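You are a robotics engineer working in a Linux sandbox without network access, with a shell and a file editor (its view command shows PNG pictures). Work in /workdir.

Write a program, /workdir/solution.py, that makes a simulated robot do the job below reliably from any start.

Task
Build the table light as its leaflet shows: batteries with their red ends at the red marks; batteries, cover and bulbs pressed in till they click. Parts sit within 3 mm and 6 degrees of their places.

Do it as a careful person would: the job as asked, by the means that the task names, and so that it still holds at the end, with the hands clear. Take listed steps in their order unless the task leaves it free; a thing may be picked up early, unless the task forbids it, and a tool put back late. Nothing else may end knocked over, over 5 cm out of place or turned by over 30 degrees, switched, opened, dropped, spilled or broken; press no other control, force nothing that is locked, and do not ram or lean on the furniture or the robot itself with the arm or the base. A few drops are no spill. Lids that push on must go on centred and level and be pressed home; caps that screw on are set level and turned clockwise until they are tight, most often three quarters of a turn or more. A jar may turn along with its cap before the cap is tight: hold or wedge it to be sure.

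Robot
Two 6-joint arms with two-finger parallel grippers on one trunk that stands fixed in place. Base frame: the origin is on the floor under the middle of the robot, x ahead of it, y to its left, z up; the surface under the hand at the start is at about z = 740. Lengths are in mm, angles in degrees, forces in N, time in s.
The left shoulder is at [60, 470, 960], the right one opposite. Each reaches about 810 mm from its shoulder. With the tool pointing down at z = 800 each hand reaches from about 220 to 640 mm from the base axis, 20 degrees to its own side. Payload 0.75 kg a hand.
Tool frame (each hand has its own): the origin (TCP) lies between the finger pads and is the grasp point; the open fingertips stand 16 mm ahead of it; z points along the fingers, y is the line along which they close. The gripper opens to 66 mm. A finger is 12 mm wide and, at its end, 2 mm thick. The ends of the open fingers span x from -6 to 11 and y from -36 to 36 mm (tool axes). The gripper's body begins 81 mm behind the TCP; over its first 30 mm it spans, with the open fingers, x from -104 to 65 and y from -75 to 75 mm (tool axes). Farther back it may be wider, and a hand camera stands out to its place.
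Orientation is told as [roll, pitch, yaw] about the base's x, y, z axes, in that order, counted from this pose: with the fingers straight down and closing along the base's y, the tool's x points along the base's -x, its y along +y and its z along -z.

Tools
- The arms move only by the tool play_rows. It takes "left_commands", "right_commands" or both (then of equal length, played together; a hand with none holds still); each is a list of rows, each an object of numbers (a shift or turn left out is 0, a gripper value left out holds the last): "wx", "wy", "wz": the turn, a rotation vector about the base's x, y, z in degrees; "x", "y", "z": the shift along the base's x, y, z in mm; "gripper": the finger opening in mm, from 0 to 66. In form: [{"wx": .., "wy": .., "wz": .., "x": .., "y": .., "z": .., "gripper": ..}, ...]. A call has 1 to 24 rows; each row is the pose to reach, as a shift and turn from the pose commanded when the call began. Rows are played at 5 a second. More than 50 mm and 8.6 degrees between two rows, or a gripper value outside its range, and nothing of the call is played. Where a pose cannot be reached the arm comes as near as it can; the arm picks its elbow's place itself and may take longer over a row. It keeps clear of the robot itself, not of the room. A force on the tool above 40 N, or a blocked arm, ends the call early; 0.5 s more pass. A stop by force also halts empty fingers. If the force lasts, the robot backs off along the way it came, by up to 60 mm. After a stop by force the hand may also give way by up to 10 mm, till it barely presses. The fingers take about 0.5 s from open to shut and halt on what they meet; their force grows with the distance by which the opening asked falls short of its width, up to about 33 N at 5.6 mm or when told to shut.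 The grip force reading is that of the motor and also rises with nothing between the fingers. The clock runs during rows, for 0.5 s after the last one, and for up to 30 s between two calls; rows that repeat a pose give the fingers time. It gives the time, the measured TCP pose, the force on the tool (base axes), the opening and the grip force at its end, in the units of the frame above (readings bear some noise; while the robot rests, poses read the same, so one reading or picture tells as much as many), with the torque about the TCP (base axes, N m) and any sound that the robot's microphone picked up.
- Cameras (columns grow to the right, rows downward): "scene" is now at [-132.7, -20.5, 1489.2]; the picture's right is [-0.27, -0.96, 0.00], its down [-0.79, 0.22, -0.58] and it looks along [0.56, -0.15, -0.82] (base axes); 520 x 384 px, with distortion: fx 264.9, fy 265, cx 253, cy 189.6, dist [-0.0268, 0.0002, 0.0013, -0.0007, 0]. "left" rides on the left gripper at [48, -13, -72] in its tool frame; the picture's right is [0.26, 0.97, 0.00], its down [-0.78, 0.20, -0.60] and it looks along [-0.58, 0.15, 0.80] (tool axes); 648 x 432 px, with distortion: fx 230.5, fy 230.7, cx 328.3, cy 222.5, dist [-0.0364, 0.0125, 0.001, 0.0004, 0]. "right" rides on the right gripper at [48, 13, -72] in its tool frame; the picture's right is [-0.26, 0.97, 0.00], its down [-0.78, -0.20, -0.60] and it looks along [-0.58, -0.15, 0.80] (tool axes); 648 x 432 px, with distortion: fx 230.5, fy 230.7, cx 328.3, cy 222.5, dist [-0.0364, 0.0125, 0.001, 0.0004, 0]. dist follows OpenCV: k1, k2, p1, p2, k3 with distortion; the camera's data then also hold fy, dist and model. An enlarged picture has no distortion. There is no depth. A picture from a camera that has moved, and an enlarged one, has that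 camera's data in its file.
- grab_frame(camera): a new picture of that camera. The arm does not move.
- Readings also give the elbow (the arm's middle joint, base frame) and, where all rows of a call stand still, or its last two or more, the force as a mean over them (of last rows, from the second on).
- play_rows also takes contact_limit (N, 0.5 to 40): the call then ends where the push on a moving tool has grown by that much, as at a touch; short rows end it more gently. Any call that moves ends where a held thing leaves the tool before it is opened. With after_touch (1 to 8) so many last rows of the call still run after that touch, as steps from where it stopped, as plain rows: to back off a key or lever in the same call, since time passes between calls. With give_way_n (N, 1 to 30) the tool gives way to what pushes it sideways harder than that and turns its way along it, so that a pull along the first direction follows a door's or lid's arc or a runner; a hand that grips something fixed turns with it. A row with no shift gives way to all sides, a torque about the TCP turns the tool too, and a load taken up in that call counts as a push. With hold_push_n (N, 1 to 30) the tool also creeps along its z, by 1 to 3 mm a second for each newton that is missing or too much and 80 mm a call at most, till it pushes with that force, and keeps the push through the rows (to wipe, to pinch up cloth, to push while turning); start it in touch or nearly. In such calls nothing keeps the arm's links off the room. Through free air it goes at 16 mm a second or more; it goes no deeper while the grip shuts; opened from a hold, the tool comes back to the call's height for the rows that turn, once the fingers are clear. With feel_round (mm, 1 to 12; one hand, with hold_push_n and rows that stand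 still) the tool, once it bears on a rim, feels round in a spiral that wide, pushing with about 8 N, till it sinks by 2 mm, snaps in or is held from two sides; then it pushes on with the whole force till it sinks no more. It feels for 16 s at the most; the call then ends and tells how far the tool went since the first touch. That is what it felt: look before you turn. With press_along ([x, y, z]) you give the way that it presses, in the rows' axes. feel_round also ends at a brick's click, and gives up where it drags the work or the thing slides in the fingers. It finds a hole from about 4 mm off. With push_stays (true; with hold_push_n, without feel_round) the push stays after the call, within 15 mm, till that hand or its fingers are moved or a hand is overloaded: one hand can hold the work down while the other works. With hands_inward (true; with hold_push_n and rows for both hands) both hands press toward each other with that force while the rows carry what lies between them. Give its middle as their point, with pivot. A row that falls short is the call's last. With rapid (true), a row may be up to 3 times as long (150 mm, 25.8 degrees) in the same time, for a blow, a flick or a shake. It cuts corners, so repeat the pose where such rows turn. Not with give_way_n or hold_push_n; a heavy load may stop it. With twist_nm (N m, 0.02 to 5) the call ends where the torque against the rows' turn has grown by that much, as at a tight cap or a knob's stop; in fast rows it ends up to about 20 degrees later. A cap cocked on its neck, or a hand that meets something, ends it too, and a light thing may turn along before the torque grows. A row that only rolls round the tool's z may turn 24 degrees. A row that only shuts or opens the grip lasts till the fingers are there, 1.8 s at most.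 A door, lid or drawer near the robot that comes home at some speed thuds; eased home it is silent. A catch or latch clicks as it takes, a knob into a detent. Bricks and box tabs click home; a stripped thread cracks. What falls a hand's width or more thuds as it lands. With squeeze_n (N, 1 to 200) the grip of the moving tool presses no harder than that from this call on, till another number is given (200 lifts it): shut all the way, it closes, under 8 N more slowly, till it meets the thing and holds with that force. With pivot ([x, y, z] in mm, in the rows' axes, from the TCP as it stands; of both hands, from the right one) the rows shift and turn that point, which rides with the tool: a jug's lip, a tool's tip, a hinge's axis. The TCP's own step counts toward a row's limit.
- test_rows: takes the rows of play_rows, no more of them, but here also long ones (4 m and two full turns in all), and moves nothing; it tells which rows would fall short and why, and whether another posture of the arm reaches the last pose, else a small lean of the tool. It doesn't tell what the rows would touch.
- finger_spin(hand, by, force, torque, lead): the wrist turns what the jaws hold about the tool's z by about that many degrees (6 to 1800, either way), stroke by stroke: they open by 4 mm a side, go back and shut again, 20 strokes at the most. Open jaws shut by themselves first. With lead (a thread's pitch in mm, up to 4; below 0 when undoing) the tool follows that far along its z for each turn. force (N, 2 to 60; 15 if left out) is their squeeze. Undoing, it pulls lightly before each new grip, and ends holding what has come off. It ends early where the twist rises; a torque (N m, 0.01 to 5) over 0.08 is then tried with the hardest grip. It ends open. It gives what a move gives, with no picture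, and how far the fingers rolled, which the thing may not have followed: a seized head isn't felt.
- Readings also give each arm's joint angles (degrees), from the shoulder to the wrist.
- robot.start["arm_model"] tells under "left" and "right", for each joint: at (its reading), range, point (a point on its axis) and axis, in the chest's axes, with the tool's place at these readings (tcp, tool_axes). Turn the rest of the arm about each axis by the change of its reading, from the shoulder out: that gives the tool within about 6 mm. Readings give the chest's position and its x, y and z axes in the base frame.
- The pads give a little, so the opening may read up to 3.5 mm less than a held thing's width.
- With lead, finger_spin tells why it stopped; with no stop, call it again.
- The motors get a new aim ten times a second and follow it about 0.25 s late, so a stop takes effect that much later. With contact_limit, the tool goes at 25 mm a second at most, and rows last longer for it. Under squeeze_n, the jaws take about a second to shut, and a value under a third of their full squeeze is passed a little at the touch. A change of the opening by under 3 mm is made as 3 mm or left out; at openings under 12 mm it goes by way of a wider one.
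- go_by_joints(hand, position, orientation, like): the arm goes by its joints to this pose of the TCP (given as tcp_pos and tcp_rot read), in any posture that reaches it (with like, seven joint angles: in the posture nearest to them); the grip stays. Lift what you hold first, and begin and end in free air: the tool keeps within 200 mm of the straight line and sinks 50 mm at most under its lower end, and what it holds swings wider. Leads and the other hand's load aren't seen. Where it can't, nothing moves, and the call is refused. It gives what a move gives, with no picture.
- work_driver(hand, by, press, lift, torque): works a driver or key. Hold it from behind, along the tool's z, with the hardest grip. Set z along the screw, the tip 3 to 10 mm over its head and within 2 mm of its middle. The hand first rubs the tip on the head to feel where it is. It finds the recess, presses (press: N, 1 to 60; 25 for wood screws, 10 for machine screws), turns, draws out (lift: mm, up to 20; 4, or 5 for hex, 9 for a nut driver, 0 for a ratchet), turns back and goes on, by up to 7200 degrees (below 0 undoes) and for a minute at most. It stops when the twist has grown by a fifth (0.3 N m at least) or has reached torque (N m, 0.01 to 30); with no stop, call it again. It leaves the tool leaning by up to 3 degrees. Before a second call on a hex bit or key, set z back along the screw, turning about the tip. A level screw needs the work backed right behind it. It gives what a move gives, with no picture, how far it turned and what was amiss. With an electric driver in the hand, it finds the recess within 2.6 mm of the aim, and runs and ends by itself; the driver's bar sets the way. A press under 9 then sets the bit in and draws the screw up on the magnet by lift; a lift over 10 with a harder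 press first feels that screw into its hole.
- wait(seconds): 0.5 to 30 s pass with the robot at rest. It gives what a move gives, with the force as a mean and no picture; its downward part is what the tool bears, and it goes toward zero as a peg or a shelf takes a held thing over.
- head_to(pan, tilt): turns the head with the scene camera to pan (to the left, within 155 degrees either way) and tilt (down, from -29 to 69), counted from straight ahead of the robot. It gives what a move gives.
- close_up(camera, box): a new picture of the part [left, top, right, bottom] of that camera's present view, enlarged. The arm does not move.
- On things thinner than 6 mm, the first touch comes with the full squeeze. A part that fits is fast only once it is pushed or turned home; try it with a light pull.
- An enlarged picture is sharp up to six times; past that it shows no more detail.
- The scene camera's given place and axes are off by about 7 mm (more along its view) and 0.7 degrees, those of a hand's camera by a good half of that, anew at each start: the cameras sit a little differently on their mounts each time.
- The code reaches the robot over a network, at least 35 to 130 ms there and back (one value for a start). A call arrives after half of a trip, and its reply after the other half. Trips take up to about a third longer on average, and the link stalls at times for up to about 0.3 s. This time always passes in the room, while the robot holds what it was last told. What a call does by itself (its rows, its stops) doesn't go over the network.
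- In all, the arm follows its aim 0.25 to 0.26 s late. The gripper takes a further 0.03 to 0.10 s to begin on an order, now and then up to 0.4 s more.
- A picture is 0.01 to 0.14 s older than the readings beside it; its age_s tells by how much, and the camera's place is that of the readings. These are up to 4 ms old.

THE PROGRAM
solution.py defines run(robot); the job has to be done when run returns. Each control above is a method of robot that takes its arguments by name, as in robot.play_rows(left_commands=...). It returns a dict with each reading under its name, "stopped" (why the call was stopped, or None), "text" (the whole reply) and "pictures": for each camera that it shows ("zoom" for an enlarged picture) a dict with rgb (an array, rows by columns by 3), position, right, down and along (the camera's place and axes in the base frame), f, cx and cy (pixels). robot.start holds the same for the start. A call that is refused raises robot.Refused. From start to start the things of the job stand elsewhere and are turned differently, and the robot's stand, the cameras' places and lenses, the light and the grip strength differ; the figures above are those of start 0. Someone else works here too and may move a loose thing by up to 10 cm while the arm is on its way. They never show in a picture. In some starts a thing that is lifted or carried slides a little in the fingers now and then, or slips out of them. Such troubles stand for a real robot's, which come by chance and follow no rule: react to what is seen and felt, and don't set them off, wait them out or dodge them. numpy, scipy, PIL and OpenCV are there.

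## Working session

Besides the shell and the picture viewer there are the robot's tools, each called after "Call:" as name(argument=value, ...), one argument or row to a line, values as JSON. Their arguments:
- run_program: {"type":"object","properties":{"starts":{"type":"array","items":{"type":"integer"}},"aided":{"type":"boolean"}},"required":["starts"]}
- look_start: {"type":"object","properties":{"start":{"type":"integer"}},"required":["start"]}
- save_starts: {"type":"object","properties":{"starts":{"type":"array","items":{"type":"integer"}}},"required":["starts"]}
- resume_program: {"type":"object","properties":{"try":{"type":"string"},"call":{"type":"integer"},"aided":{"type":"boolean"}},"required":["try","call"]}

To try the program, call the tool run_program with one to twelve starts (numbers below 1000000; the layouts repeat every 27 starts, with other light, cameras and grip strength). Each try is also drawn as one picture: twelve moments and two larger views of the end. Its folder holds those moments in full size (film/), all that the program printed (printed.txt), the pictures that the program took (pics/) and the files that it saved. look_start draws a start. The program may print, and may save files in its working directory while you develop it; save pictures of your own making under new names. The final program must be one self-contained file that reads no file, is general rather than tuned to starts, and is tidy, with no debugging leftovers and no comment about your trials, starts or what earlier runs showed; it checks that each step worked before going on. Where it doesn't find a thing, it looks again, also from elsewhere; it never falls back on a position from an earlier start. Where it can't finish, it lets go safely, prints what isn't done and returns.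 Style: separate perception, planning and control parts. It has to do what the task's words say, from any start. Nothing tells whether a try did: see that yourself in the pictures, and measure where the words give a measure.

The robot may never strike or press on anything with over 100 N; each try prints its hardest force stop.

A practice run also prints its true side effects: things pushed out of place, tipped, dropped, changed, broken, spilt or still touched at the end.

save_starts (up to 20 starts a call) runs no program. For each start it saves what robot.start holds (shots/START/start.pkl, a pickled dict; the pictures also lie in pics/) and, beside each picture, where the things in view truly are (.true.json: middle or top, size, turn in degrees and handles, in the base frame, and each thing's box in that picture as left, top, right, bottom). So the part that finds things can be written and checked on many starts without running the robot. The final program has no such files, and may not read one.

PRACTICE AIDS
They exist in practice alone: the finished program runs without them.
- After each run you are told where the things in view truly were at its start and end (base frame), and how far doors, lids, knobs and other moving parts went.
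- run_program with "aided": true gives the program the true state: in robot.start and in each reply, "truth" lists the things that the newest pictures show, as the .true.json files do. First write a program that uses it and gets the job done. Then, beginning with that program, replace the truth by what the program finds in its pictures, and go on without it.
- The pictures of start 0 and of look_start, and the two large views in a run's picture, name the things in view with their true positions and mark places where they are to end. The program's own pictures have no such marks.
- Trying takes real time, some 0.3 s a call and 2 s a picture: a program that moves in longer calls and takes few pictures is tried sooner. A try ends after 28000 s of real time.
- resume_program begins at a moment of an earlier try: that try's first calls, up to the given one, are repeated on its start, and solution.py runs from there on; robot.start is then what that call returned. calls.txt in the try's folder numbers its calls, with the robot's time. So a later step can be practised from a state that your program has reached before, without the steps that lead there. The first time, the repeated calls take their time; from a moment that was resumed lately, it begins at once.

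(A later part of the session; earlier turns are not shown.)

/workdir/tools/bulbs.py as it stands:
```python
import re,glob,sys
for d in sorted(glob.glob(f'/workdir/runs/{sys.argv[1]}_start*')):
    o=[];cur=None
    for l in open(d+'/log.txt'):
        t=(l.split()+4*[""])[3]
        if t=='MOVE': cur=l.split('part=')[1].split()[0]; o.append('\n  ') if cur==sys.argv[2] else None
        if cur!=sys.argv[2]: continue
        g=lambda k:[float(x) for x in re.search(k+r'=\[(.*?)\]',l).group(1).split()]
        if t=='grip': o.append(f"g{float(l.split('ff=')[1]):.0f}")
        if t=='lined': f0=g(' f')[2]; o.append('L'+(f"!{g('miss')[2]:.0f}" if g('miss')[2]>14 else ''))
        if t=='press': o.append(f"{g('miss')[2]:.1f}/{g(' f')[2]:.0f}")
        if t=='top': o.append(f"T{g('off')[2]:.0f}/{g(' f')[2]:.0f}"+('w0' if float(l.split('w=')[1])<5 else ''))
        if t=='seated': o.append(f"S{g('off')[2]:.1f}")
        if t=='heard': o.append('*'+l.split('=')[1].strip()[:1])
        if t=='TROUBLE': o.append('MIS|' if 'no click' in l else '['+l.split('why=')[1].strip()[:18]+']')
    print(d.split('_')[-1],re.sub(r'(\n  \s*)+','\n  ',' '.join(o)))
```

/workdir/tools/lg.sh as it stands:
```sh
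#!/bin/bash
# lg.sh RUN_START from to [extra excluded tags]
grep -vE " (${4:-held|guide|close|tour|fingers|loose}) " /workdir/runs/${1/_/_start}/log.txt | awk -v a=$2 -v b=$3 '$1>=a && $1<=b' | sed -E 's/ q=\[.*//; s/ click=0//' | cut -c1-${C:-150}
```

```bash
cd /workdir; grep -nE "MOVE part=bulb|TROUBLE|heard" runs/030_start31/log.txt | cut -d: -f2- | cut -c1-110 | head -24 | tail -16; tools/lg.sh 030_31 640 800 'close|tour|fingers|enter' | grep -vE "held" | cut -c1-135 | head -75
```

```text
504 c449 619s MOVE part=bulb at=[526 149 755] arm=left cost=1.75 to=[322 -28 844] seat=True
597 c527 715s TROUBLE why=bulb: no click here, so it is tried elsewhere
785 c684 894s TROUBLE why=bulb: no click here, so it is tried elsewhere
816 c709 922s heard what=snap
818 c713 928s MOVE part=bulb at=[431 338 755] arm=left cost=3.21 to=[321 -29 844] seat=True
861 c748 976s heard what=thud, thud
869 c757 988s TROUBLE why=the grip missed
870 c757 988s MOVE part=bulb at=[321 -29 865] arm=right cost=0.44 to=[321 -30 844] seat=True
881 c764 1004s TROUBLE why=bulb: not found where it was
934 c818 1066s MOVE part=bulb at=[407 215 755] arm=left cost=7.87 to=[435 442 746] seat=False
953 c837 1100s MOVE part=bulb at=[436 423 747] arm=left cost=2.02 to=[321 -28 844] seat=True
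990 c866 1140s TROUBLE why=bulb: no click here, so it is tried elsewhere
1036 c905 1186s TROUBLE why=bulb: no click here, so it is tried elsewhere
1061 c921 1203s MOVE part=bulb at=[568 157 755] arm=left cost=6.13 to=[435 442 746] seat=False
1082 c942 1238s MOVE part=bulb at=[433 423 747] arm=left cost=2.04 to=[320 -30 844] seat=True
1114 c968 1276s heard what=snap
641 c563 756s guide share=0.89 n=76 d=[-0.2 0.2 -1.1 -1.1 -0.7 0.0]
644 c565 757s guide share=0.89 n=47 d=[-0.5 0.8 -0.9 -1.4 -0.6 -0.0]
651 c570 763s lined miss=[-0.3 0.4 9.0 0.6 0.3 0.3] f=[1.1 -0.6 1.9]
654 c573 766s press N=5.16 miss=[-0.5 0.2 2.5 0.2 0.3 0.6] f=[-0.3 1.3 8.9] w=13.80
655 c574 768s press N=11.61 miss=[-0.6 0.1 2.5 0.1 0.5 0.3] f=[-2.6 2.1 16.4] w=13.80
656 c575 769s press N=17.03 miss=[-0.3 0.3 1.4 0.2 0.5 0.5] f=[0.7 0.3 20.1] w=13.80
659 c577 770s guide share=0.91 n=22 d=[-0.6 0.9 -0.1 -0.1 -0.0 -0.0]
660 c577 770s seated off=[0.1 0.4 1.8 1.2 -1.2 0.0] home=True f=[-1.1 1.3 0.5] slid=0.00
662 c580 774s loose share=0.92 n=106 like=0.30
663 c580 774s topfrom d=[0.8 0.0 0.7]
668 c585 780s top N=8.00 off=[-0.2 -0.1 0.0 -0.3 -0.2 -0.3] f=[-2.0 1.1 13.2] w=12.20
669 c586 782s top N=20.00 off=[-0.2 0.0 0.0 -0.3 -0.2 -0.3] f=[-4.0 3.3 24.2] w=12.20
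670 c587 783s top N=29.00 off=[-0.2 0.1 0.0 -0.3 -0.2 -0.3] f=[-1.5 2.3 34.4] w=12.20
676 c595 793s grip miss=[0.1 0.0 0.6 -0.0 -0.7 0.2] width=13.80 f=[-1.0 1.1 2.3] ff=25.90
679 c596 793s guide share=0.83 n=23 d=[-0.1 0.5 0.0 0.0 0.0 0.0]
682 c598 795s guide share=0.85 n=62 d=[-0.6 0.4 -1.1 -0.6 -0.7 0.0]
685 c600 797s guide share=0.90 n=42 d=[-0.2 0.4 -0.9 -1.5 -0.5 -0.0]
690 c603 800s lined miss=[-0.5 -0.1 10.4 0.6 0.3 -0.2] f=[0.4 0.1 3.0]
697 c609 809s guide share=0.86 n=36 d=[-0.9 -0.6 1.3 0.4 -0.5 0.0]
698 c609 809s seated off=[-1.1 -3.8 10.5 -1.8 -0.2 -0.0] home=False f=[2.7 -2.1 -0.1] slid=0.00
701 c611 811s guide share=0.93 n=76 d=[0.1 0.7 -0.8 -0.3 -0.7 0.0]
704 c613 812s guide share=0.93 n=41 d=[-0.5 0.2 -1.2 -1.6 -0.5 -0.0]
714 c621 821s lined miss=[0.2 -0.0 11.3 1.6 0.4 0.1] f=[-0.7 0.2 -2.2]
717 c624 825s press N=5.28 miss=[2.1 -1.5 3.5 1.0 -0.1 0.3] f=[-4.2 2.8 8.2] w=13.80
718 c625 826s press N=11.88 miss=[1.2 -1.3 2.9 1.0 0.2 0.1] f=[-3.2 2.3 15.7] w=13.80
719 c626 828s press N=17.42 miss=[1.4 -1.5 2.0 1.0 0.3 0.0] f=[-1.7 1.3 19.7] w=13.80
722 c628 829s guide share=0.87 n=23 d=[0.7 0.3 -0.2 -0.0 0.2 -0.0]
723 c628 829s seated off=[1.6 -1.5 2.1 2.0 -0.9 0.0] home=True f=[1.4 -0.8 0.5] slid=0.00
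725 c631 832s loose share=0.86 n=96 like=0.34
726 c631 832s topfrom d=[-0.5 1.4 0.5]
730 c635 837s top N=8.00 off=[1.4 -1.9 1.4 -0.1 0.2 -0.5] f=[-4.5 1.8 11.5] w=11.20
731 c636 839s top N=20.00 off=[1.3 -1.7 1.4 -0.1 0.2 -0.5] f=[-3.6 1.7 23.5] w=11.20
732 c637 840s top N=29.00 off=[1.2 -1.6 1.3 -0.2 0.1 -0.6] f=[-0.3 2.0 33.4] w=11.20
738 c645 850s grip miss=[0.9 -0.6 0.5 0.2 -0.2 0.6] width=13.80 f=[-0.5 1.5 2.3] ff=25.90
741 c646 850s guide share=0.91 n=23 d=[0.8 0.5 -0.4 -0.1 0.2 -0.0]
744 c648 852s guide share=0.88 n=65 d=[-0.1 0.8 -2.0 -1.4 -0.2 -0.0]
747 c650 854s guide share=0.91 n=44 d=[0.5 0.5 -0.5 -1.6 -0.6 -0.0]
756 c657 861s lined miss=[-0.0 -0.1 10.9 0.4 0.7 0.2] f=[-4.8 2.2 0.6]
759 c660 865s press N=5.16 miss=[-0.0 -0.4 2.4 0.3 0.7 0.2] f=[-0.6 2.0 9.3] w=13.80
760 c661 866s press N=11.61 miss=[-0.9 -0.2 1.9 0.1 0.9 -0.1] f=[-1.0 2.7 16.2] w=13.80
761 c662 868s press N=17.03 miss=[-0.7 -0.1 1.1 0.1 0.9 0.0] f=[0.9 1.5 19.8] w=13.80
764 c664 869s guide share=0.90 n=21 d=[-0.8 0.8 -0.3 -0.1 0.1 -0.0]
765 c664 869s seated off=[-0.2 0.6 1.2 2.2 -1.1 0.1] home=True f=[-3.0 1.9 -0.2] slid=0.00
767 c667 872s loose share=0.90 n=106 like=0.45
768 c667 872s topfrom d=[0.2 1.0 0.7]
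773 c672 879s top N=8.00 off=[-1.9 -0.1 -0.9 -0.6 -0.3 -0.2] f=[-0.6 0.6 12.4] w=13.00
774 c673 880s top N=20.00 off=[-1.8 0.1 -0.9 -0.7 -0.2 -0.1] f=[-0.4 0.5 24.3] w=12.70
775 c674 882s top N=29.00 off=[-1.6 0.4 -0.9 -0.6 -0.2 -0.1] f=[-3.5 2.4 34.1] w=12.70
781 c682 891s grip miss=[-0.7 -1.0 0.9 -0.9 -1.7 0.3] width=13.80 f=[1.6 -0.8 2.5] ff=25.70
784 c683 891s guide share=0.95 n=22 d=[-0.8 0.7 -0.3 -0.1 0.0 -0.0]
785 c684 894s TROUBLE why=bulb: no click here, so it is tried elsewhere
789 c686 896s guide share=0.87 n=53 d=[-0.8 1.2 -1.1 -0.7 -0.7 -0.0]
792 c688 897s guide share=0.84 n=43 d=[-0.4 0.4 -0.4 -0.9 -0.7 0.0]
797 c692 902s lined miss=[-0.1 -0.1 10.4 -0.2 -1.3 0.2] f=[1.7 -0.8 2.0]
```

```bash
cd /workdir; W=480 python3 tools/show.py 030_31 644 659 662 $(awk '$1>835 && $1<880 && ($4=="guide"||$4=="loose")' runs/030_start31/log.txt | cut -d' ' -f1 | tr '\n' ' '); tools/lg.sh 030_31 838 869 'close|tour|fingers' | cut -c1-135
```

```text
841 c729 953s lined miss=[-0.4 0.3 10.4 0.1 0.5 -0.0] f=[1.3 -1.3 1.9]
843 c731 955s enter N=3.00 miss=[-0.3 0.5 3.6 0.2 0.6 0.1] f=[-0.1 0.6 4.1]
844 c732 957s press N=5.12 miss=[0.3 -0.3 3.6 -0.0 0.5 0.4] f=[-0.6 2.0 9.7] w=13.50
845 c733 958s press N=11.52 miss=[-0.0 -0.1 3.4 -0.3 0.8 0.2] f=[-0.6 2.1 17.6] w=13.50
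846 c734 959s press N=16.90 miss=[0.4 -0.3 3.1 -0.3 0.6 0.3] f=[2.3 -0.9 20.8] w=13.50
848 c736 960s held share=0.88 n=59 d=[0.3 -0.0 0.0 0.2 -1.9 0.1] w=13.50
849 c736 960s guide share=0.85 n=27 d=[0.5 0.1 -0.5 -0.4 0.1 -0.0]
850 c736 960s seated off=[1.6 -0.6 3.2 1.0 -0.6 0.0] home=False f=[3.0 -2.3 0.0] slid=0.00
852 c739 964s loose share=0.90 n=102 like=0.27
853 c739 964s topfrom d=[-0.2 0.6 0.1]
858 c744 970s top N=8.00 off=[-0.0 0.6 -0.8 -1.2 -1.0 0.2] f=[0.0 0.9 11.1] w=12.00
859 c745 972s top N=20.00 off=[0.1 0.7 -0.8 -1.2 -1.0 0.2] f=[0.7 -0.3 24.8] w=12.00
860 c746 973s top N=29.00 off=[0.1 0.8 -0.8 -1.3 -1.1 0.1] f=[0.8 0.2 34] w=11.70
861 c748 976s heard what=thud, thud
868 c755 984s grip miss=[-0.7 0.0 -1.1 -0.8 -0.9 0.2] width=0.00 f=[-0.6 1.6 0.5] ff=20.50
869 c757 988s TROUBLE why=the grip missed
```

View /workdir/v/a.png

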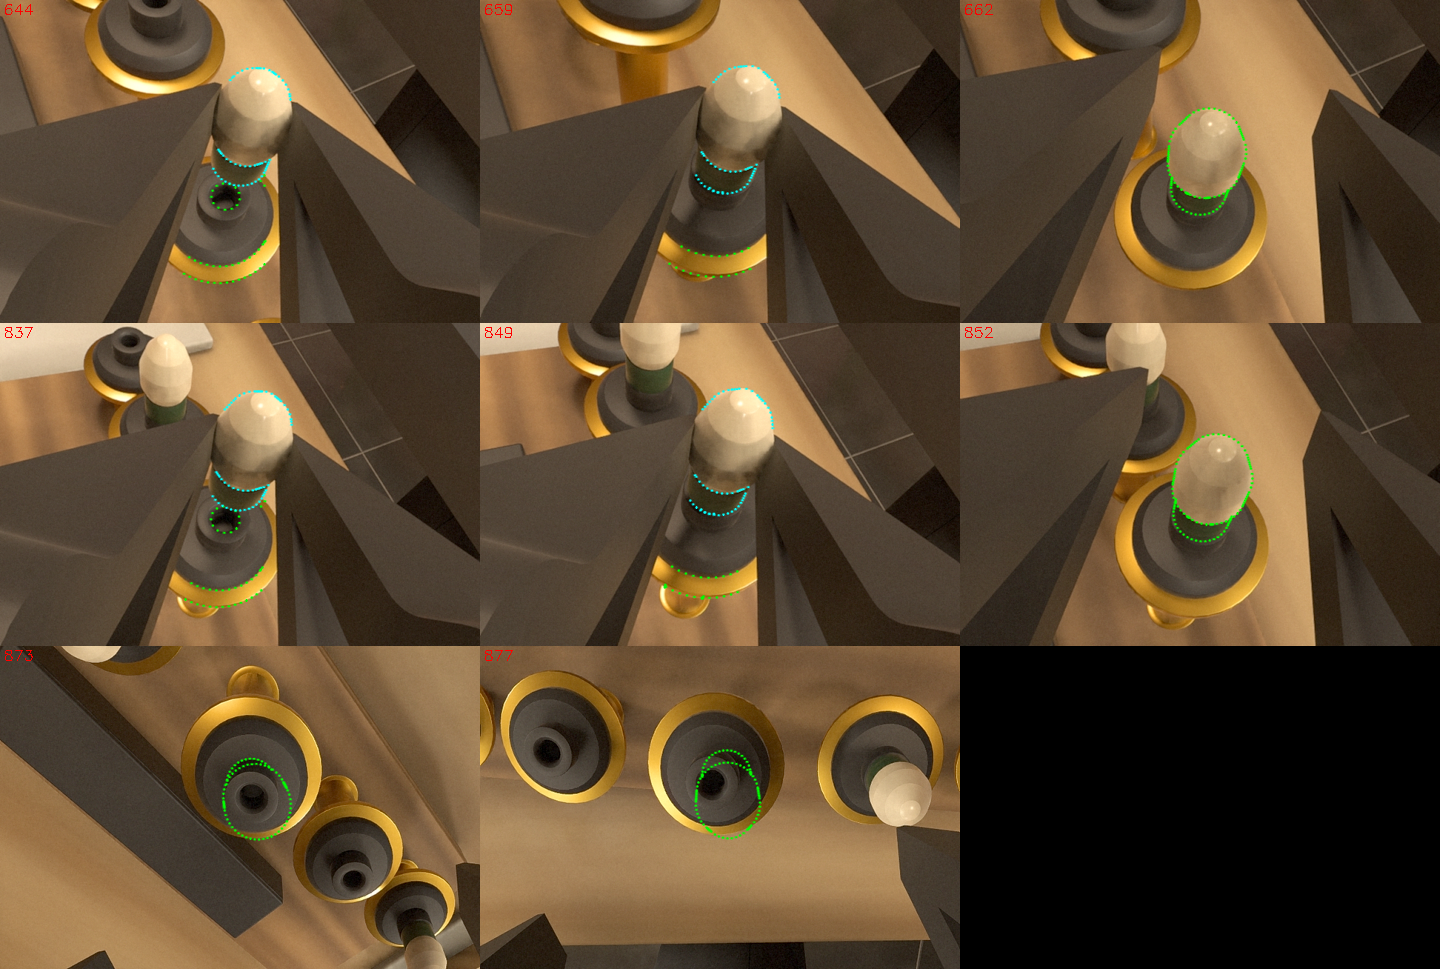

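```bash
cd /workdir
grep -E "TROUBLE|MOVE|heard|search| base " runs/030_start40/log.txt | cut -c1-130 | head -40
```

```text
51 c47 60s search missing={} doubtful=stem[397. 164.]0.44 bulb[293. 405.]0.50
55 c50 94s search missing={} doubtful=bulb[293. 405.]0.50 stem[397. 164.]0.46
65 c72 137s base share=0.92 place=[465.4 -22.3 -172.5]
66 c72 137s MOVE part=battery at=[286 171 747] arm=left cost=0.95 to=[458 4.0 779] seat=True
94 c93 164s heard what=snap
96 c96 169s MOVE part=battery at=[490 455 755] arm=left cost=3.06 to=[514 11.0 779] seat=True
110 c109 189s TROUBLE why=the grip missed
111 c109 189s MOVE part=battery at=[489 456 754] arm=left cost=2.89 to=[514 11.0 779] seat=True
118 c113 196s TROUBLE why=battery: not found where it was
123 c116 203s search missing={} doubtful=bulb[293. 405.]0.50 stem[397. 164.]0.46
124 c116 203s MOVE part=battery at=[516 451 743] arm=left cost=7.34 to=[411 233 774] seat=False
138 c127 221s TROUBLE why=the fingers met something on the way down
139 c127 221s MOVE part=battery at=[516 452 744] arm=left cost=2.32 to=[514 11.0 779] seat=True
173 c153 255s heard what=snap
175 c167 264s base share=0.89 place=[464.1 -21.5 -172.3]
176 c167 264s MOVE part=cover at=[582 -113 755] arm=right cost=1.39 to=[461 5.0 770] seat=True
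218 c200 306s heard what=snap
220 c215 316s base share=0.79 place=[462.1 -22.1 -172.2]
221 c215 316s MOVE part=stem at=[277 343 770] arm=left cost=0.29 to=[368 -63 752] seat=True
257 c241 357s MOVE part=stem at=[470 441 770] arm=left cost=0.79 to=[566 -37 752] seat=True
264 c245 367s TROUBLE why=stem: not found where it was
269 c247 370s search missing={} doubtful=bulb[293. 405.]0.50 stem[397. 164.]0.46
270 c247 370s MOVE part=stem at=[445 373 788] arm=left cost=0.20 to=[417 -57 752] seat=True
277 c251 379s TROUBLE why=stem: not found where it was
281 c253 382s search missing={} doubtful=bulb[293. 405.]0.50 stem[397. 164.]0.46
282 c253 382s MOVE part=stem at=[397 164 757] arm=left cost=1.31 to=[516 -43 752] seat=True
289 c257 390s TROUBLE why=stem: not found where it was
294 c259 392s search missing={} doubtful=bulb[293. 405.]0.50
295 c259 392s MOVE part=stem at=[392 124 758] arm=left cost=2.29 to=[566 -37 752] seat=True
351 c299 447s TROUBLE why=base: not found where it was
352 c310 453s base share=0.80 place=[462.9 -22 -172.2]
370 c324 477s TROUBLE why=stem: it slipped out of the fingers
371 c335 483s base share=0.92 place=[491 13.3 -155.9]
375 c337 487s search missing={'stem': 1} doubtful=bulb[293. 405.]0.50
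376 c348 492s base share=0.92 place=[490.9 13.3 -155.9]
377 c349 497s heard what=thud, thud, thud, thud
402 c365 516s search missing={} doubtful=stem[367. 626.]0.36
406 c368 532s search missing={'stem': 1}
413 c372 539s search missing={'stem': 1}
420 c376 546s search missing={'stem': 1}
```

```bash
cd /workdir && wc -l src/*.py && cat src/o_build.py
```

```text
    70 src/a_geom.py
   222 src/b_shapes.py
    84 src/c_things.py
   139 src/d_arm.py
   242 src/e_track.py
   125 src/f_calib.py
    99 src/g_eyes.py
   141 src/h_paint.py
   313 src/i_find.py
    73 src/i_gauge.py
   122 src/i_world.py
   138 src/j_room.py
   417 src/k_plan.py
   200 src/m_control.py
   308 src/n_scout.py
   506 src/o_build.py
  3199 total


# ======================================================================================
# Control, part 3: picking parts up and putting them in place
# ======================================================================================

PADS = np.array([PAD_X, 0.0, 10.0])
HOME = 2.1  # how far over its place a part may be seen when it is down
ENTERING_PUSHES = ((3.0, 0.0), (7.0, 0.0), (5.0, 3.0))  # newtons, and mm of stirring
SEATING_PUSHES = (3.0, 8.0, 15.0)
CLICK_PUSHES = (0.2, 0.45, 0.66)  # as shares of the fingers' squeeze: beyond that a part slides
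TOP_PUSHES = (8.0, 20.0, 29.0)
# For a push on a part's top: how far below that the fingers' ends meet it, and their opening.
TOP_GRIPS = {"battery": (-1.0, 6.0), "cover": (-2.0, 12.0), "bulb": (9.0, 0.0)}
# Where a part is aimed in each attempt, in mm along the camera's sight and across it.
AIMS = [(0, 0), (0, 0), (1.3, 0), (-1.3, 0), (0, 1.3), (0, -1.3)]


class Lost(Trouble):
    """A thing is not where it should be."""

    def __init__(self, thing, why):
        super().__init__(f"{thing.name}: {why}")
        self.thing = thing


class Misfit(Trouble):
    """A part goes home in a seat, but does not click there."""


def centred(hold, planned):
    """A part's pose in the tool frame once the pads have drawn it to their middle and squared it."""
    error = twist_between(planned, hold, PADS)
    return twist_pose(error * [1, 0, 1, 0.3, 1, 0.3], PADS) @ planned


def take_hold(arm, tool, grip, opening):
    """Lowers the open hand from above to the tool pose and grips. Gives the joints' sag, and
    leaves the hand open and above again if that fails."""
    up = way_in(tool)
    arm.glide(shifted(tool, 28 * up), opening=opening)
    sag, free, goal = arm.sag, arm.force, apply(tool, PADS)
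    over = arm.close_in(PADS, goal, 1.1, up)
    if 2 < over < 8 and (arm.force - free) @ up < 5:
        arm.play([arm.lowered(arm.aim, over)] * 2)
    blocked = (apply(arm.tool, PADS) - goal) @ up > 3.5
    if not blocked:
        arm.set_opening(0, squeeze_n=grip.squeeze)
    note('grip', miss=twist_between(tool, arm.tool), width=arm.width, f=arm.force, ff=arm.reply[arm.hand + '_finger_force'])  #D
    if blocked or not grip.width - 5 < arm.width < grip.width + 3:
        arm.set_opening(opening, squeeze_n=FULL_SQUEEZE)
        arm.glide(shifted(tool, HOVER * up), 9, sag)
        raise Trouble("the fingers met something on the way down" if blocked else "the grip missed")
    return sag


class Carry:
    """One part in one hand, from its pick to its release."""

    def __init__(self, crew, planner, move):
        self.crew, self.planner, self.bench, self.move = crew, planner, planner.bench, move
        self.part, self.arm, self.hold, self.release = move.part, move.arm, None, FULL_OPENING
        self.origin, self.aimed = None, move.tool  # the spot from which the part was taken; the tool's last goal

    @property
    def holding(self):
        return self.arm.load is not None and self.arm.width > self.move.grip.width - 6

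    @property
    def grip(self):
        """The grip as it has turned out."""
        return Grip(inv(self.hold), self.move.grip.width, self.move.grip.squeeze, 0.0)

    def inspect(self):
        """Measures the part from close by and suits the move to that; gives by how much higher than
        on the map the hand sees it."""
        failed = []
        for _ in range(4):
            move, part = self.move, self.part
            self.arm = arm = move.arm
            self.crew.travel(arm, self.planner.look_posture(move, failed), self.bench.obstacles(), FULL_OPENING)
            view = self.crew.eyes.from_hand(arm, part.centre + (part.reach + 14) * directions(30))
            T0 = part.T  #D
            if not gauge_loose(part, view, self.bench):
                if failed:
                    raise Lost(part, "not found where it was")
                failed.append(arm.q)
                continue
            over = self.bench.settle(part, view.eye)
            self.move = self.planner.revised(move) or move
            note('inspect', d=twist_between(T0, part.T, part.centre), over=over, grip=rotvec(TOOL_DOWN @ self.move.grip.T[:3, :3]), w=self.move.grip.width, open=self.move.opening, cost=self.move.cost)  #D
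            if self.move is move:
                raise Trouble(f"{part.name}: out of reach where it is")
            if self.move.arm is arm and np.linalg.norm(twist_between(move.tool, self.move.tool)[3:]) < 28:
                break
        self.arm = self.move.arm
        return over

    def pick(self):
        over = self.inspect()
        arm, part, move = self.arm, self.part, self.move
        self.aimed = tool = shifted(move.tool, over * UP)
        up = way_in(tool)
        self.crew.travel(arm, arm.posture_for(shifted(tool, HOVER * up)), self.bench.obstacles(), move.opening)
        self.origin = Spot(part.T)
        sag = self.take(shifted(part.T, over * UP), inv(move.tool) @ part.T, move.opening)
        arm.glide(shifted(arm.tool, HOVER * up), 9, sag)
        self.look()

    def take(self, T, hold, opening):
        """Grips the part, which is at T, so that it sits about as planned; gives the joints' sag."""
        sag = take_hold(self.arm, T @ inv(hold), self.move.grip, opening)
        self.hold = centred(inv(self.arm.tool) @ T, hold)
        self.arm.load = apply(self.hold, self.part.corners)
        return sag

    def look(self, spot=None, known=None):
        """Measures how the part sits in the hand; with a spot, gives its pose as its guide shows it."""
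        arm, part, bench = self.arm, self.part, self.bench
        part.T = arm.tool @ self.hold
        if not self.holding:
            raise Lost(part, "it slipped out of the fingers")
        points, guide = part.centre + (part.reach + 6) * directions(30), spot and spot.guide
        if guide:
            points = np.vstack([points, spot.T[:3, 3] + 32 * directions(20)])
        view = self.crew.eyes.from_hand(arm, points, 0.55 if guide in (bench.base, bench.tray) else 0.3)
        fit = gauge_held(part, view, arm.tool, bench.sight_blockers(but=part))
        note('held', view, [Thing(part.name, part.shape, fit.T)], share=fit.share, n=fit.count, d=twist_between(self.hold, inv(arm.tool) @ fit.T, PADS), w=arm.width)  #D
        if fit.share > 0.45:
            self.hold = inv(arm.tool) @ fit.T
        part.T, arm.load = arm.tool @ self.hold, apply(self.hold, part.corners)
        if spot:
            return self.sight(spot, view, known) if guide else like(part.shape, spot.T, part.T)

    def sight(self, spot, view, known=None):
        """The pose of the spot as the view shows its guide; the map of the base follows that.
        Where the guide is all but hidden, a pose that is known from before is kept."""
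        bench, guide = self.bench, spot.guide
        seen = gauge_guide(guide, view, bench.sight_blockers(but=guide))
        note('guide', view, [Thing(guide.name, guide.shape, seen.T), self.part], bench.sight_blockers(but=guide), share=seen.share, n=seen.count, d=twist_between(guide.T, seen.T, spot.T[:3, 3]))  #D
        if known is not None and seen.count < 55:
            return like(self.part.shape, known, self.part.T)
        if seen.share < 0.5 or seen.count < 20:
            raise Lost(guide, "not found where it was")
        target = like(self.part.shape, seen.T @ spot.local, self.part.T)
        if guide is bench.base:
            bench.move_base(seen.T)
        elif spot.seat:
            bench.move_base(shifted(bench.base.T, apply(seen.T, guide.middle) - guide.centre))
        return target

    def put(self, spot):
        target = self.bring_over(spot)
        if spot.guide:
            self.insert(spot, target)
        else:
            self.lay_down(spot, target)

    def bring_over(self, spot):
        """Carries the part to above the spot, anew if either turns out to have shifted."""
        arm, part = self.arm, self.part
        for _ in range(3):
            plan = self.planner.put_pose(arm, part, spot, self.grip)
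            if plan is None:
                raise Trouble(f"{part.name}: it cannot be put there as it sits in the fingers")
            self.aimed, self.release = plan
            self.crew.travel(arm, arm.posture_for(shifted(self.aimed, spot.hover * UP)), self.bench.obstacles(but=part))
            target = self.look(spot)
            if np.linalg.norm(twist_between(self.aimed, target @ inv(self.hold))) < 14:
                return target
        raise Trouble(f"{part.name}: it keeps shifting")

    @property
    def lead(self):
        """The point of the part that has to find its way in, in the tool frame."""
        upright = isinstance(self.part.shape, Turned) and abs(self.part.T[2, 2]) > 0.9
        return apply(self.hold, np.zeros(3) if upright else self.part.middle)

    def goal(self, target, height):
        """Where the lead is when the part is so high over the target."""
        return apply(target @ inv(self.hold), self.lead) + height * UP

    def height_over(self, target):
        return (apply(self.arm.tool, self.lead) - self.goal(target, 0))[2]

    def line_up(self, spot, target):
        """Turns the part as it has to be on its way down to just over the spot; gives the target
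        as it is seen from there."""
        arm, part = self.arm, self.part
        arm.glide(shifted(target, (spot.clear + 13) * UP) @ inv(self.hold))
        target = self.look(spot)
        for height in (9, 6):
            target = like(part.shape, target, arm.tool @ self.hold)
            if np.linalg.norm(twist_between(arm.tool @ self.hold, target)[3:]) > min(1.5, 55 / part.reach):
                arm.glide(shifted(target, (spot.clear + height) * UP) @ inv(self.hold))
        return target

    def insert(self, spot, target):
        arm, part, heard = self.arm, self.part, self.arm.clicks
        for along, across in AIMS:
            target = self.line_up(spot, target)
            sight = unit((target[:3, 3] - apply(arm.tool, arm.mount[:3, 3])) * [1, 1, 0])
            target, sag = shifted(target, along * sight + across * np.cross(UP, sight)), arm.sag
            arm.close_in(self.lead, self.goal(target, spot.entry + 2), spot.tolerance)
            note('lined', miss=twist_between(target, arm.tool @ self.hold), f=arm.force, q=arm.q)  #D
            hold = self.hold
            self.push_in(spot, target, heard)
            arm.relax(sag)
            if spot.clicks and arm.clicks > heard:
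                break
            slid = max(-self.height_over(target), 0.0)
            self.hold = inv(arm.tool) @ shifted(arm.tool @ self.hold, slid * UP)
            target = self.look(spot, target)
            note('seated', off=twist_between(target, part.T), home=self.is_within(target, HOME), f=arm.force, slid=slid)  #D
            misfit = spot.clicks and self.is_within(target, 0.8) and self.bench.has_choice(part, spot.seat)
            if spot.clicks and (slid > 2 or not misfit) and self.is_within(target, spot.entry - 3):
                self.push_on_top(sag)
                if arm.clicks > heard:
                    break
                self.take(part.T, hold, self.release)
                target = self.look(spot, target)
            home = self.is_within(target, HOME)
            if home and (not spot.clicks or part.refusals[spot.seat.rank] > 1):
                break
            arm.glide(shifted(arm.tool, (spot.hover - self.height_over(target)) * UP), 7, sag)
            if home:
                part.refusals[spot.seat.rank] += 1
                raise Misfit(f"{part.name}: no click here, so it is tried elsewhere")
            target = self.look(spot)
        else:
            raise Trouble(f"{part.name}: it does not go in")
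        self.let_go(sag, spot.hover)
        part.T = like(part.shape, spot.T, part.T)
        clicked = spot.clicks and arm.clicks > heard
        if not clicked:
            self.confirm(spot, target)
        if spot.seat:
            self.bench.seat(part, spot.seat)
            spot.seat.mute = spot.clicks and not clicked

    def push_in(self, spot, target, heard):
        """Sets the part on its guide with a light push and, if it enters, presses it home: till it
        is down or, if it is to click, till more clicks are heard or it slides in the fingers."""
        arm = self.arm
        arm.creep(self.lead, self.goal(target, spot.entry - 2))
        touch = arm.aim
        for newtons, stir in ENTERING_PUSHES:
            arm.press(touch, self.lead, newtons, stir)
            note('enter', N=newtons, miss=twist_between(target, arm.tool @ self.hold), f=arm.force, click=arm.clicks - heard)  #D
            if self.height_over(target) < spot.entry - 3 or arm.clicks > heard:
                break
        else:
            return
        touch = arm.lowered(touch, spot.entry - 2 - 2 * spot.clicks)
        with suppress(Trouble):
            for newtons in arm.squeeze * np.array(CLICK_PUSHES) if spot.clicks else SEATING_PUSHES:
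                if spot.clicks and arm.clicks > heard:
                    break
                arm.press(touch, self.lead, newtons)
                note('press', N=newtons, miss=twist_between(target, arm.tool @ self.hold), f=arm.force, click=arm.clicks - heard, w=arm.width)  #D
                if self.height_over(target) < (-1.0 if spot.clicks else 1.3):
                    break

    def push_on_top(self, sag):
        """Lets go of the part and presses on its top till it clicks, as the pads' friction alone
        may be too weak for that."""
        arm, part, heard = self.arm, self.part, self.arm.clicks
        below_top, opening = TOP_GRIPS[part.name]
        rise = apply(part.T, part.corners)[:, 2].max() - below_top - apply(arm.tool, FINGER_SKIN)[:, 2].min()
        tool, centre = shifted(arm.tool, rise * UP), part.centre
        self.let_go(sag, rise + 12)
        view = self.crew.eyes.from_hand(arm, centre + (part.reach + 14) * directions(30))
        gauge_loose(part, view, self.bench)
        note('topfrom', d=part.centre - centre)  #D
        tool = shifted(tool, (part.centre - centre) * [1, 1, 0])
        arm.close_in(PADS, apply(tool, PADS), 1.0)
        arm.set_opening(opening)
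        touch = arm.aim
        with suppress(Trouble):
            for newtons in TOP_PUSHES:
                if arm.clicks == heard and arm.tool[2, 3] > tool[2, 3] - 7:
                    arm.press(touch, PADS, newtons)
                    note('top', N=newtons, off=twist_between(tool, arm.tool), f=arm.force, click=arm.clicks - heard, w=arm.width)  #D
        arm.relax(sag)
        arm.set_opening(self.release)

    def is_within(self, target, height):
        """Whether the part is in its guide, and lower over the target than that."""
        off = apply(self.arm.tool, self.lead) - self.goal(target, 0)
        return off[2] < height and np.hypot(*off[:2]) < 8

    def lay_down(self, spot, target):
        arm, part = self.arm, self.part
        arm.glide(shifted(target, 12 * UP) @ inv(self.hold))
        sag = arm.sag
        arm.close_in(self.lead, self.goal(target, 0), 3.0)
        arm.press(arm.aim, self.lead, 2.0)
        arm.relax(sag)
        part.T = arm.tool @ self.hold
        self.bench.settle(part)
        self.let_go(sag, spot.hover)

    def let_go(self, sag, height):
        arm = self.arm
        arm.set_opening(self.release, squeeze_n=FULL_SQUEEZE)
        arm.load = None
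        arm.glide(shifted(arm.tool, height * way_in(arm.tool)), 8, sag)

    def confirm(self, spot, target):
        """Looks whether the part has stayed where it was put."""
        part, bench = self.part, self.bench
        view = self.crew.eyes.from_hand(self.arm, part.centre + (part.reach + 25) * directions(30), 0.5)
        target = self.sight(spot, view, target)
        if not gauge_loose(part, view, bench):
            raise Lost(part, "it did not stay where it was put")
        off = twist_between(like(part.shape, target, part.T), part.T)
        note('stayed', off=off)  #D
        if np.linalg.norm(off[:3]) > 5.5 or np.linalg.norm(off[3:]) > 7:
            raise Trouble(f"{part.name}: it sits askew")
        part.T = like(part.shape, spot.T, part.T)


# ======================================================================================
# Control, part 4: the job
# ======================================================================================

MOST_FUTILE_MOVES = 14  # in a row, without one more seat filled


class Builder:
    """Works through the leaflet's steps."""

    def __init__(self, robot):
        self.crew = Crew(robot)
        self.scout = Scout(self.crew)
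        self.steps, self.planner, self.bench = [], None, None

    def prepare(self):
        self.steps = self.scout.survey()
        self.bench = self.scout.bench
        self.planner = Planner(self.crew.arms, self.bench)

    def build(self):
        """Works on the first step that is not done, and looks the work over as each step ends."""
        least, futile, upset = len(self.bench.seats), 0, False
        while futile < MOST_FUTILE_MOVES:
            seats = next(filter(None, ([seat for seat in step if seat.part is None] for step in self.steps)), None)
            if seats is None:
                return
            checkpoint(self)  #D
            try:
                if upset:
                    self.start_afresh()
                self.work_on(seats)
                if all(seat.part for seat in seats):
                    self.scout.find_base()
                upset = False
            except Trouble as trouble:
                print(trouble)
                note('TROUBLE', why='UPSET ' + str(trouble))  #D
                futile, upset = futile + 3, True
            left = sum(seat.part is None for seat in self.bench.seats)
            least, futile = min(least, left), (futile + 1) * (left >= least)
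        raise Trouble("too many attempts")

    def start_afresh(self):
        """Empties the hands and maps the bench anew."""
        for arm in self.crew.arms:
            self.crew.retire(arm, self.bench)
        self.scout.take_stock()

    def work_on(self, seats):
        """Makes one move toward filling the seats, or recovers from its failure."""
        carry = Carry(self.crew, self.planner, self.choose(seats))
        move = carry.move  #D
        note('MOVE', part=move.part.name, at=move.part.centre.round(), arm=move.arm.hand, cost=move.cost, to=move.spot.T[:3, 3].round(), seat=bool(move.spot.seat))  #D
        try:
            carry.pick()
        except Trouble as trouble:
            if not carry.holding:
                return self.recover(carry, trouble)
        self.deliver(carry)
        self.crew.back_off(carry.arm)

    def choose(self, seats):
        """The next move; where there is none, the bench is looked over and rearranged for one."""
        planner = self.planner
        self.place_base()
        for looks_left in (2, 1, 0):
            move = planner.next_move(seats) or planner.next_move(seats, leeway=2.5)
            if not move and self.move_base(planner.best_drag(1.0, urgent=seats)):
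                move = planner.next_move(seats)
            move = move or next(filter(None, map(planner.clearing_move, planner.in_the_way(seats))), None)
            if move:
                return move
            if looks_left:
                self.scout.take_stock()
                self.place_base()
        raise Trouble(f"no way is found to bring a {seats[0].name} to its place")

    def deliver(self, carry):
        """Puts a held part where it is to go, or else where it can wait."""
        spot, searches, shifted_base = carry.move.spot, 2, False
        for _ in range(10):
            try:
                if shifted_base:
                    self.scout.find_base()
                    if spot.guide not in self.bench.sight_blockers():
                        raise Trouble(f"the {spot.guide.name} is gone")
                return carry.put(spot)
            except Trouble as trouble:
                if not carry.holding:
                    return self.recover(carry, trouble)
                print(trouble)
                note('TROUBLE', why=str(trouble))  #D
                self.crew.back_off(carry.arm)
                if not isinstance(trouble, Misfit):
                    carry.arm.misses.append(carry.aimed)
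                shifted_base = isinstance(trouble, Lost) and spot.seat is not None and searches > 0
                searches -= shifted_base
                if not shifted_base:
                    held = carry.arm, carry.part, carry.grip
                    spot = (isinstance(trouble, Misfit) and self.planner.seat_for(*held)
                            or self.planner.rest_for(*held, but=spot) or carry.origin)
        raise Trouble(f"{carry.part.name}: it cannot be put down")

    def recover(self, carry, trouble):
        """Frees the empty hand, and finds out what has become of its part."""
        print(trouble)
        note('TROUBLE', why=str(trouble))  #D
        arm = carry.arm
        dropped, arm.load = arm.load is not None, None
        if dropped:
            carry.part.T = arm.tool @ carry.hold
        self.crew.back_off(arm)
        if dropped or getattr(trouble, "thing", None) is carry.part:
            self.scout.seek(carry.part)
        elif isinstance(trouble, Lost):
            self.scout.take_stock()
        else:
            arm.misses.append(carry.aimed)

    def place_base(self):
        """Draws the base to where the arms can work on it, unless it has been found fit there."""
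        for _ in range(4):
            if self.planner.base_is_settled() or not self.move_base(self.planner.best_drag(4.0)):
                return

    def move_base(self, plan):
        """Drags the base by the plan and finds it again; tells whether there was a plan."""
        if plan is None:
            return False
        arm, grip, path = plan
        try:
            self.drag(arm, grip, path)
        except Trouble as trouble:
            print(trouble)
            note('TROUBLE', why=str(trouble))  #D
            arm.misses.append(path[0] @ grip.T)
            arm.set_opening(grip.width + 10)
            self.crew.back_off(arm)
        self.scout.find_base()
        return True

    def drag(self, arm, grip, path):
        crew, bench, opening = self.crew, self.bench, grip.width + 10
        crew.travel(arm, arm.posture_for(shifted(path[0] @ grip.T, HOVER * UP)), bench.obstacles(), FULL_OPENING)
        view = crew.eyes.from_hand(arm, apply(bench.base.T, bench.base.corners), 0.55)
        seen = gauge_guide(bench.base, view, bench.parts)
        note('dragfrom', view, [Thing('base', bench.base.shape, seen.T)], share=seen.share, d=twist_between(bench.base.T, seen.T), at=flat_place(path[0]), to=flat_place(path[-1]))  #D
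        if seen.share < 0.6:
            raise Lost(bench.base, "not found where it was")
        sag = take_hold(arm, seen.T @ grip.T, grip, opening)
        level = shifted(path, (seen.T[2, 3] - TABLE_Z) * UP) @ grip.T
        arm.follow(list(arm.posture_for(level[2::2])), speed=18)
        note('dragged', off=twist_between(level[-1], arm.tool), f=arm.force, w=arm.width)  #D
        arm.relax(sag)
        bench.move_base(arm.tool @ inv(grip.T))
        arm.set_opening(opening)
        arm.glide(shifted(arm.tool, HOVER * UP), 9, sag)

    def finish(self):
        """Lets go of what is still held, clears the hands and tells what is not done."""
        if self.bench:
            for arm in self.crew.arms:
                try:
                    self.crew.retire(arm, self.bench)
                except Trouble as trouble:
                    print(f"The {arm.hand} hand could not be parked: {trouble}")
        open_seats = [seat.name for step in self.steps for seat in step if seat.part is None]
        open_seats += [f"the click of a {seat.name}" for step in self.steps for seat in step if seat.mute]
        if not self.steps or open_seats:
            print("Not done:", ", ".join(open_seats) or "the whole light")
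        else:
            print("The light is built.")


def run(robot):
    builder = Builder(robot)
    try:
        builder.prepare()
        builder.build()
    except Exception as fault:
        print("Stopped:", fault)
        import traceback; traceback.print_exc() if not isinstance(fault, Trouble) else None  #D
    builder.finish()
```

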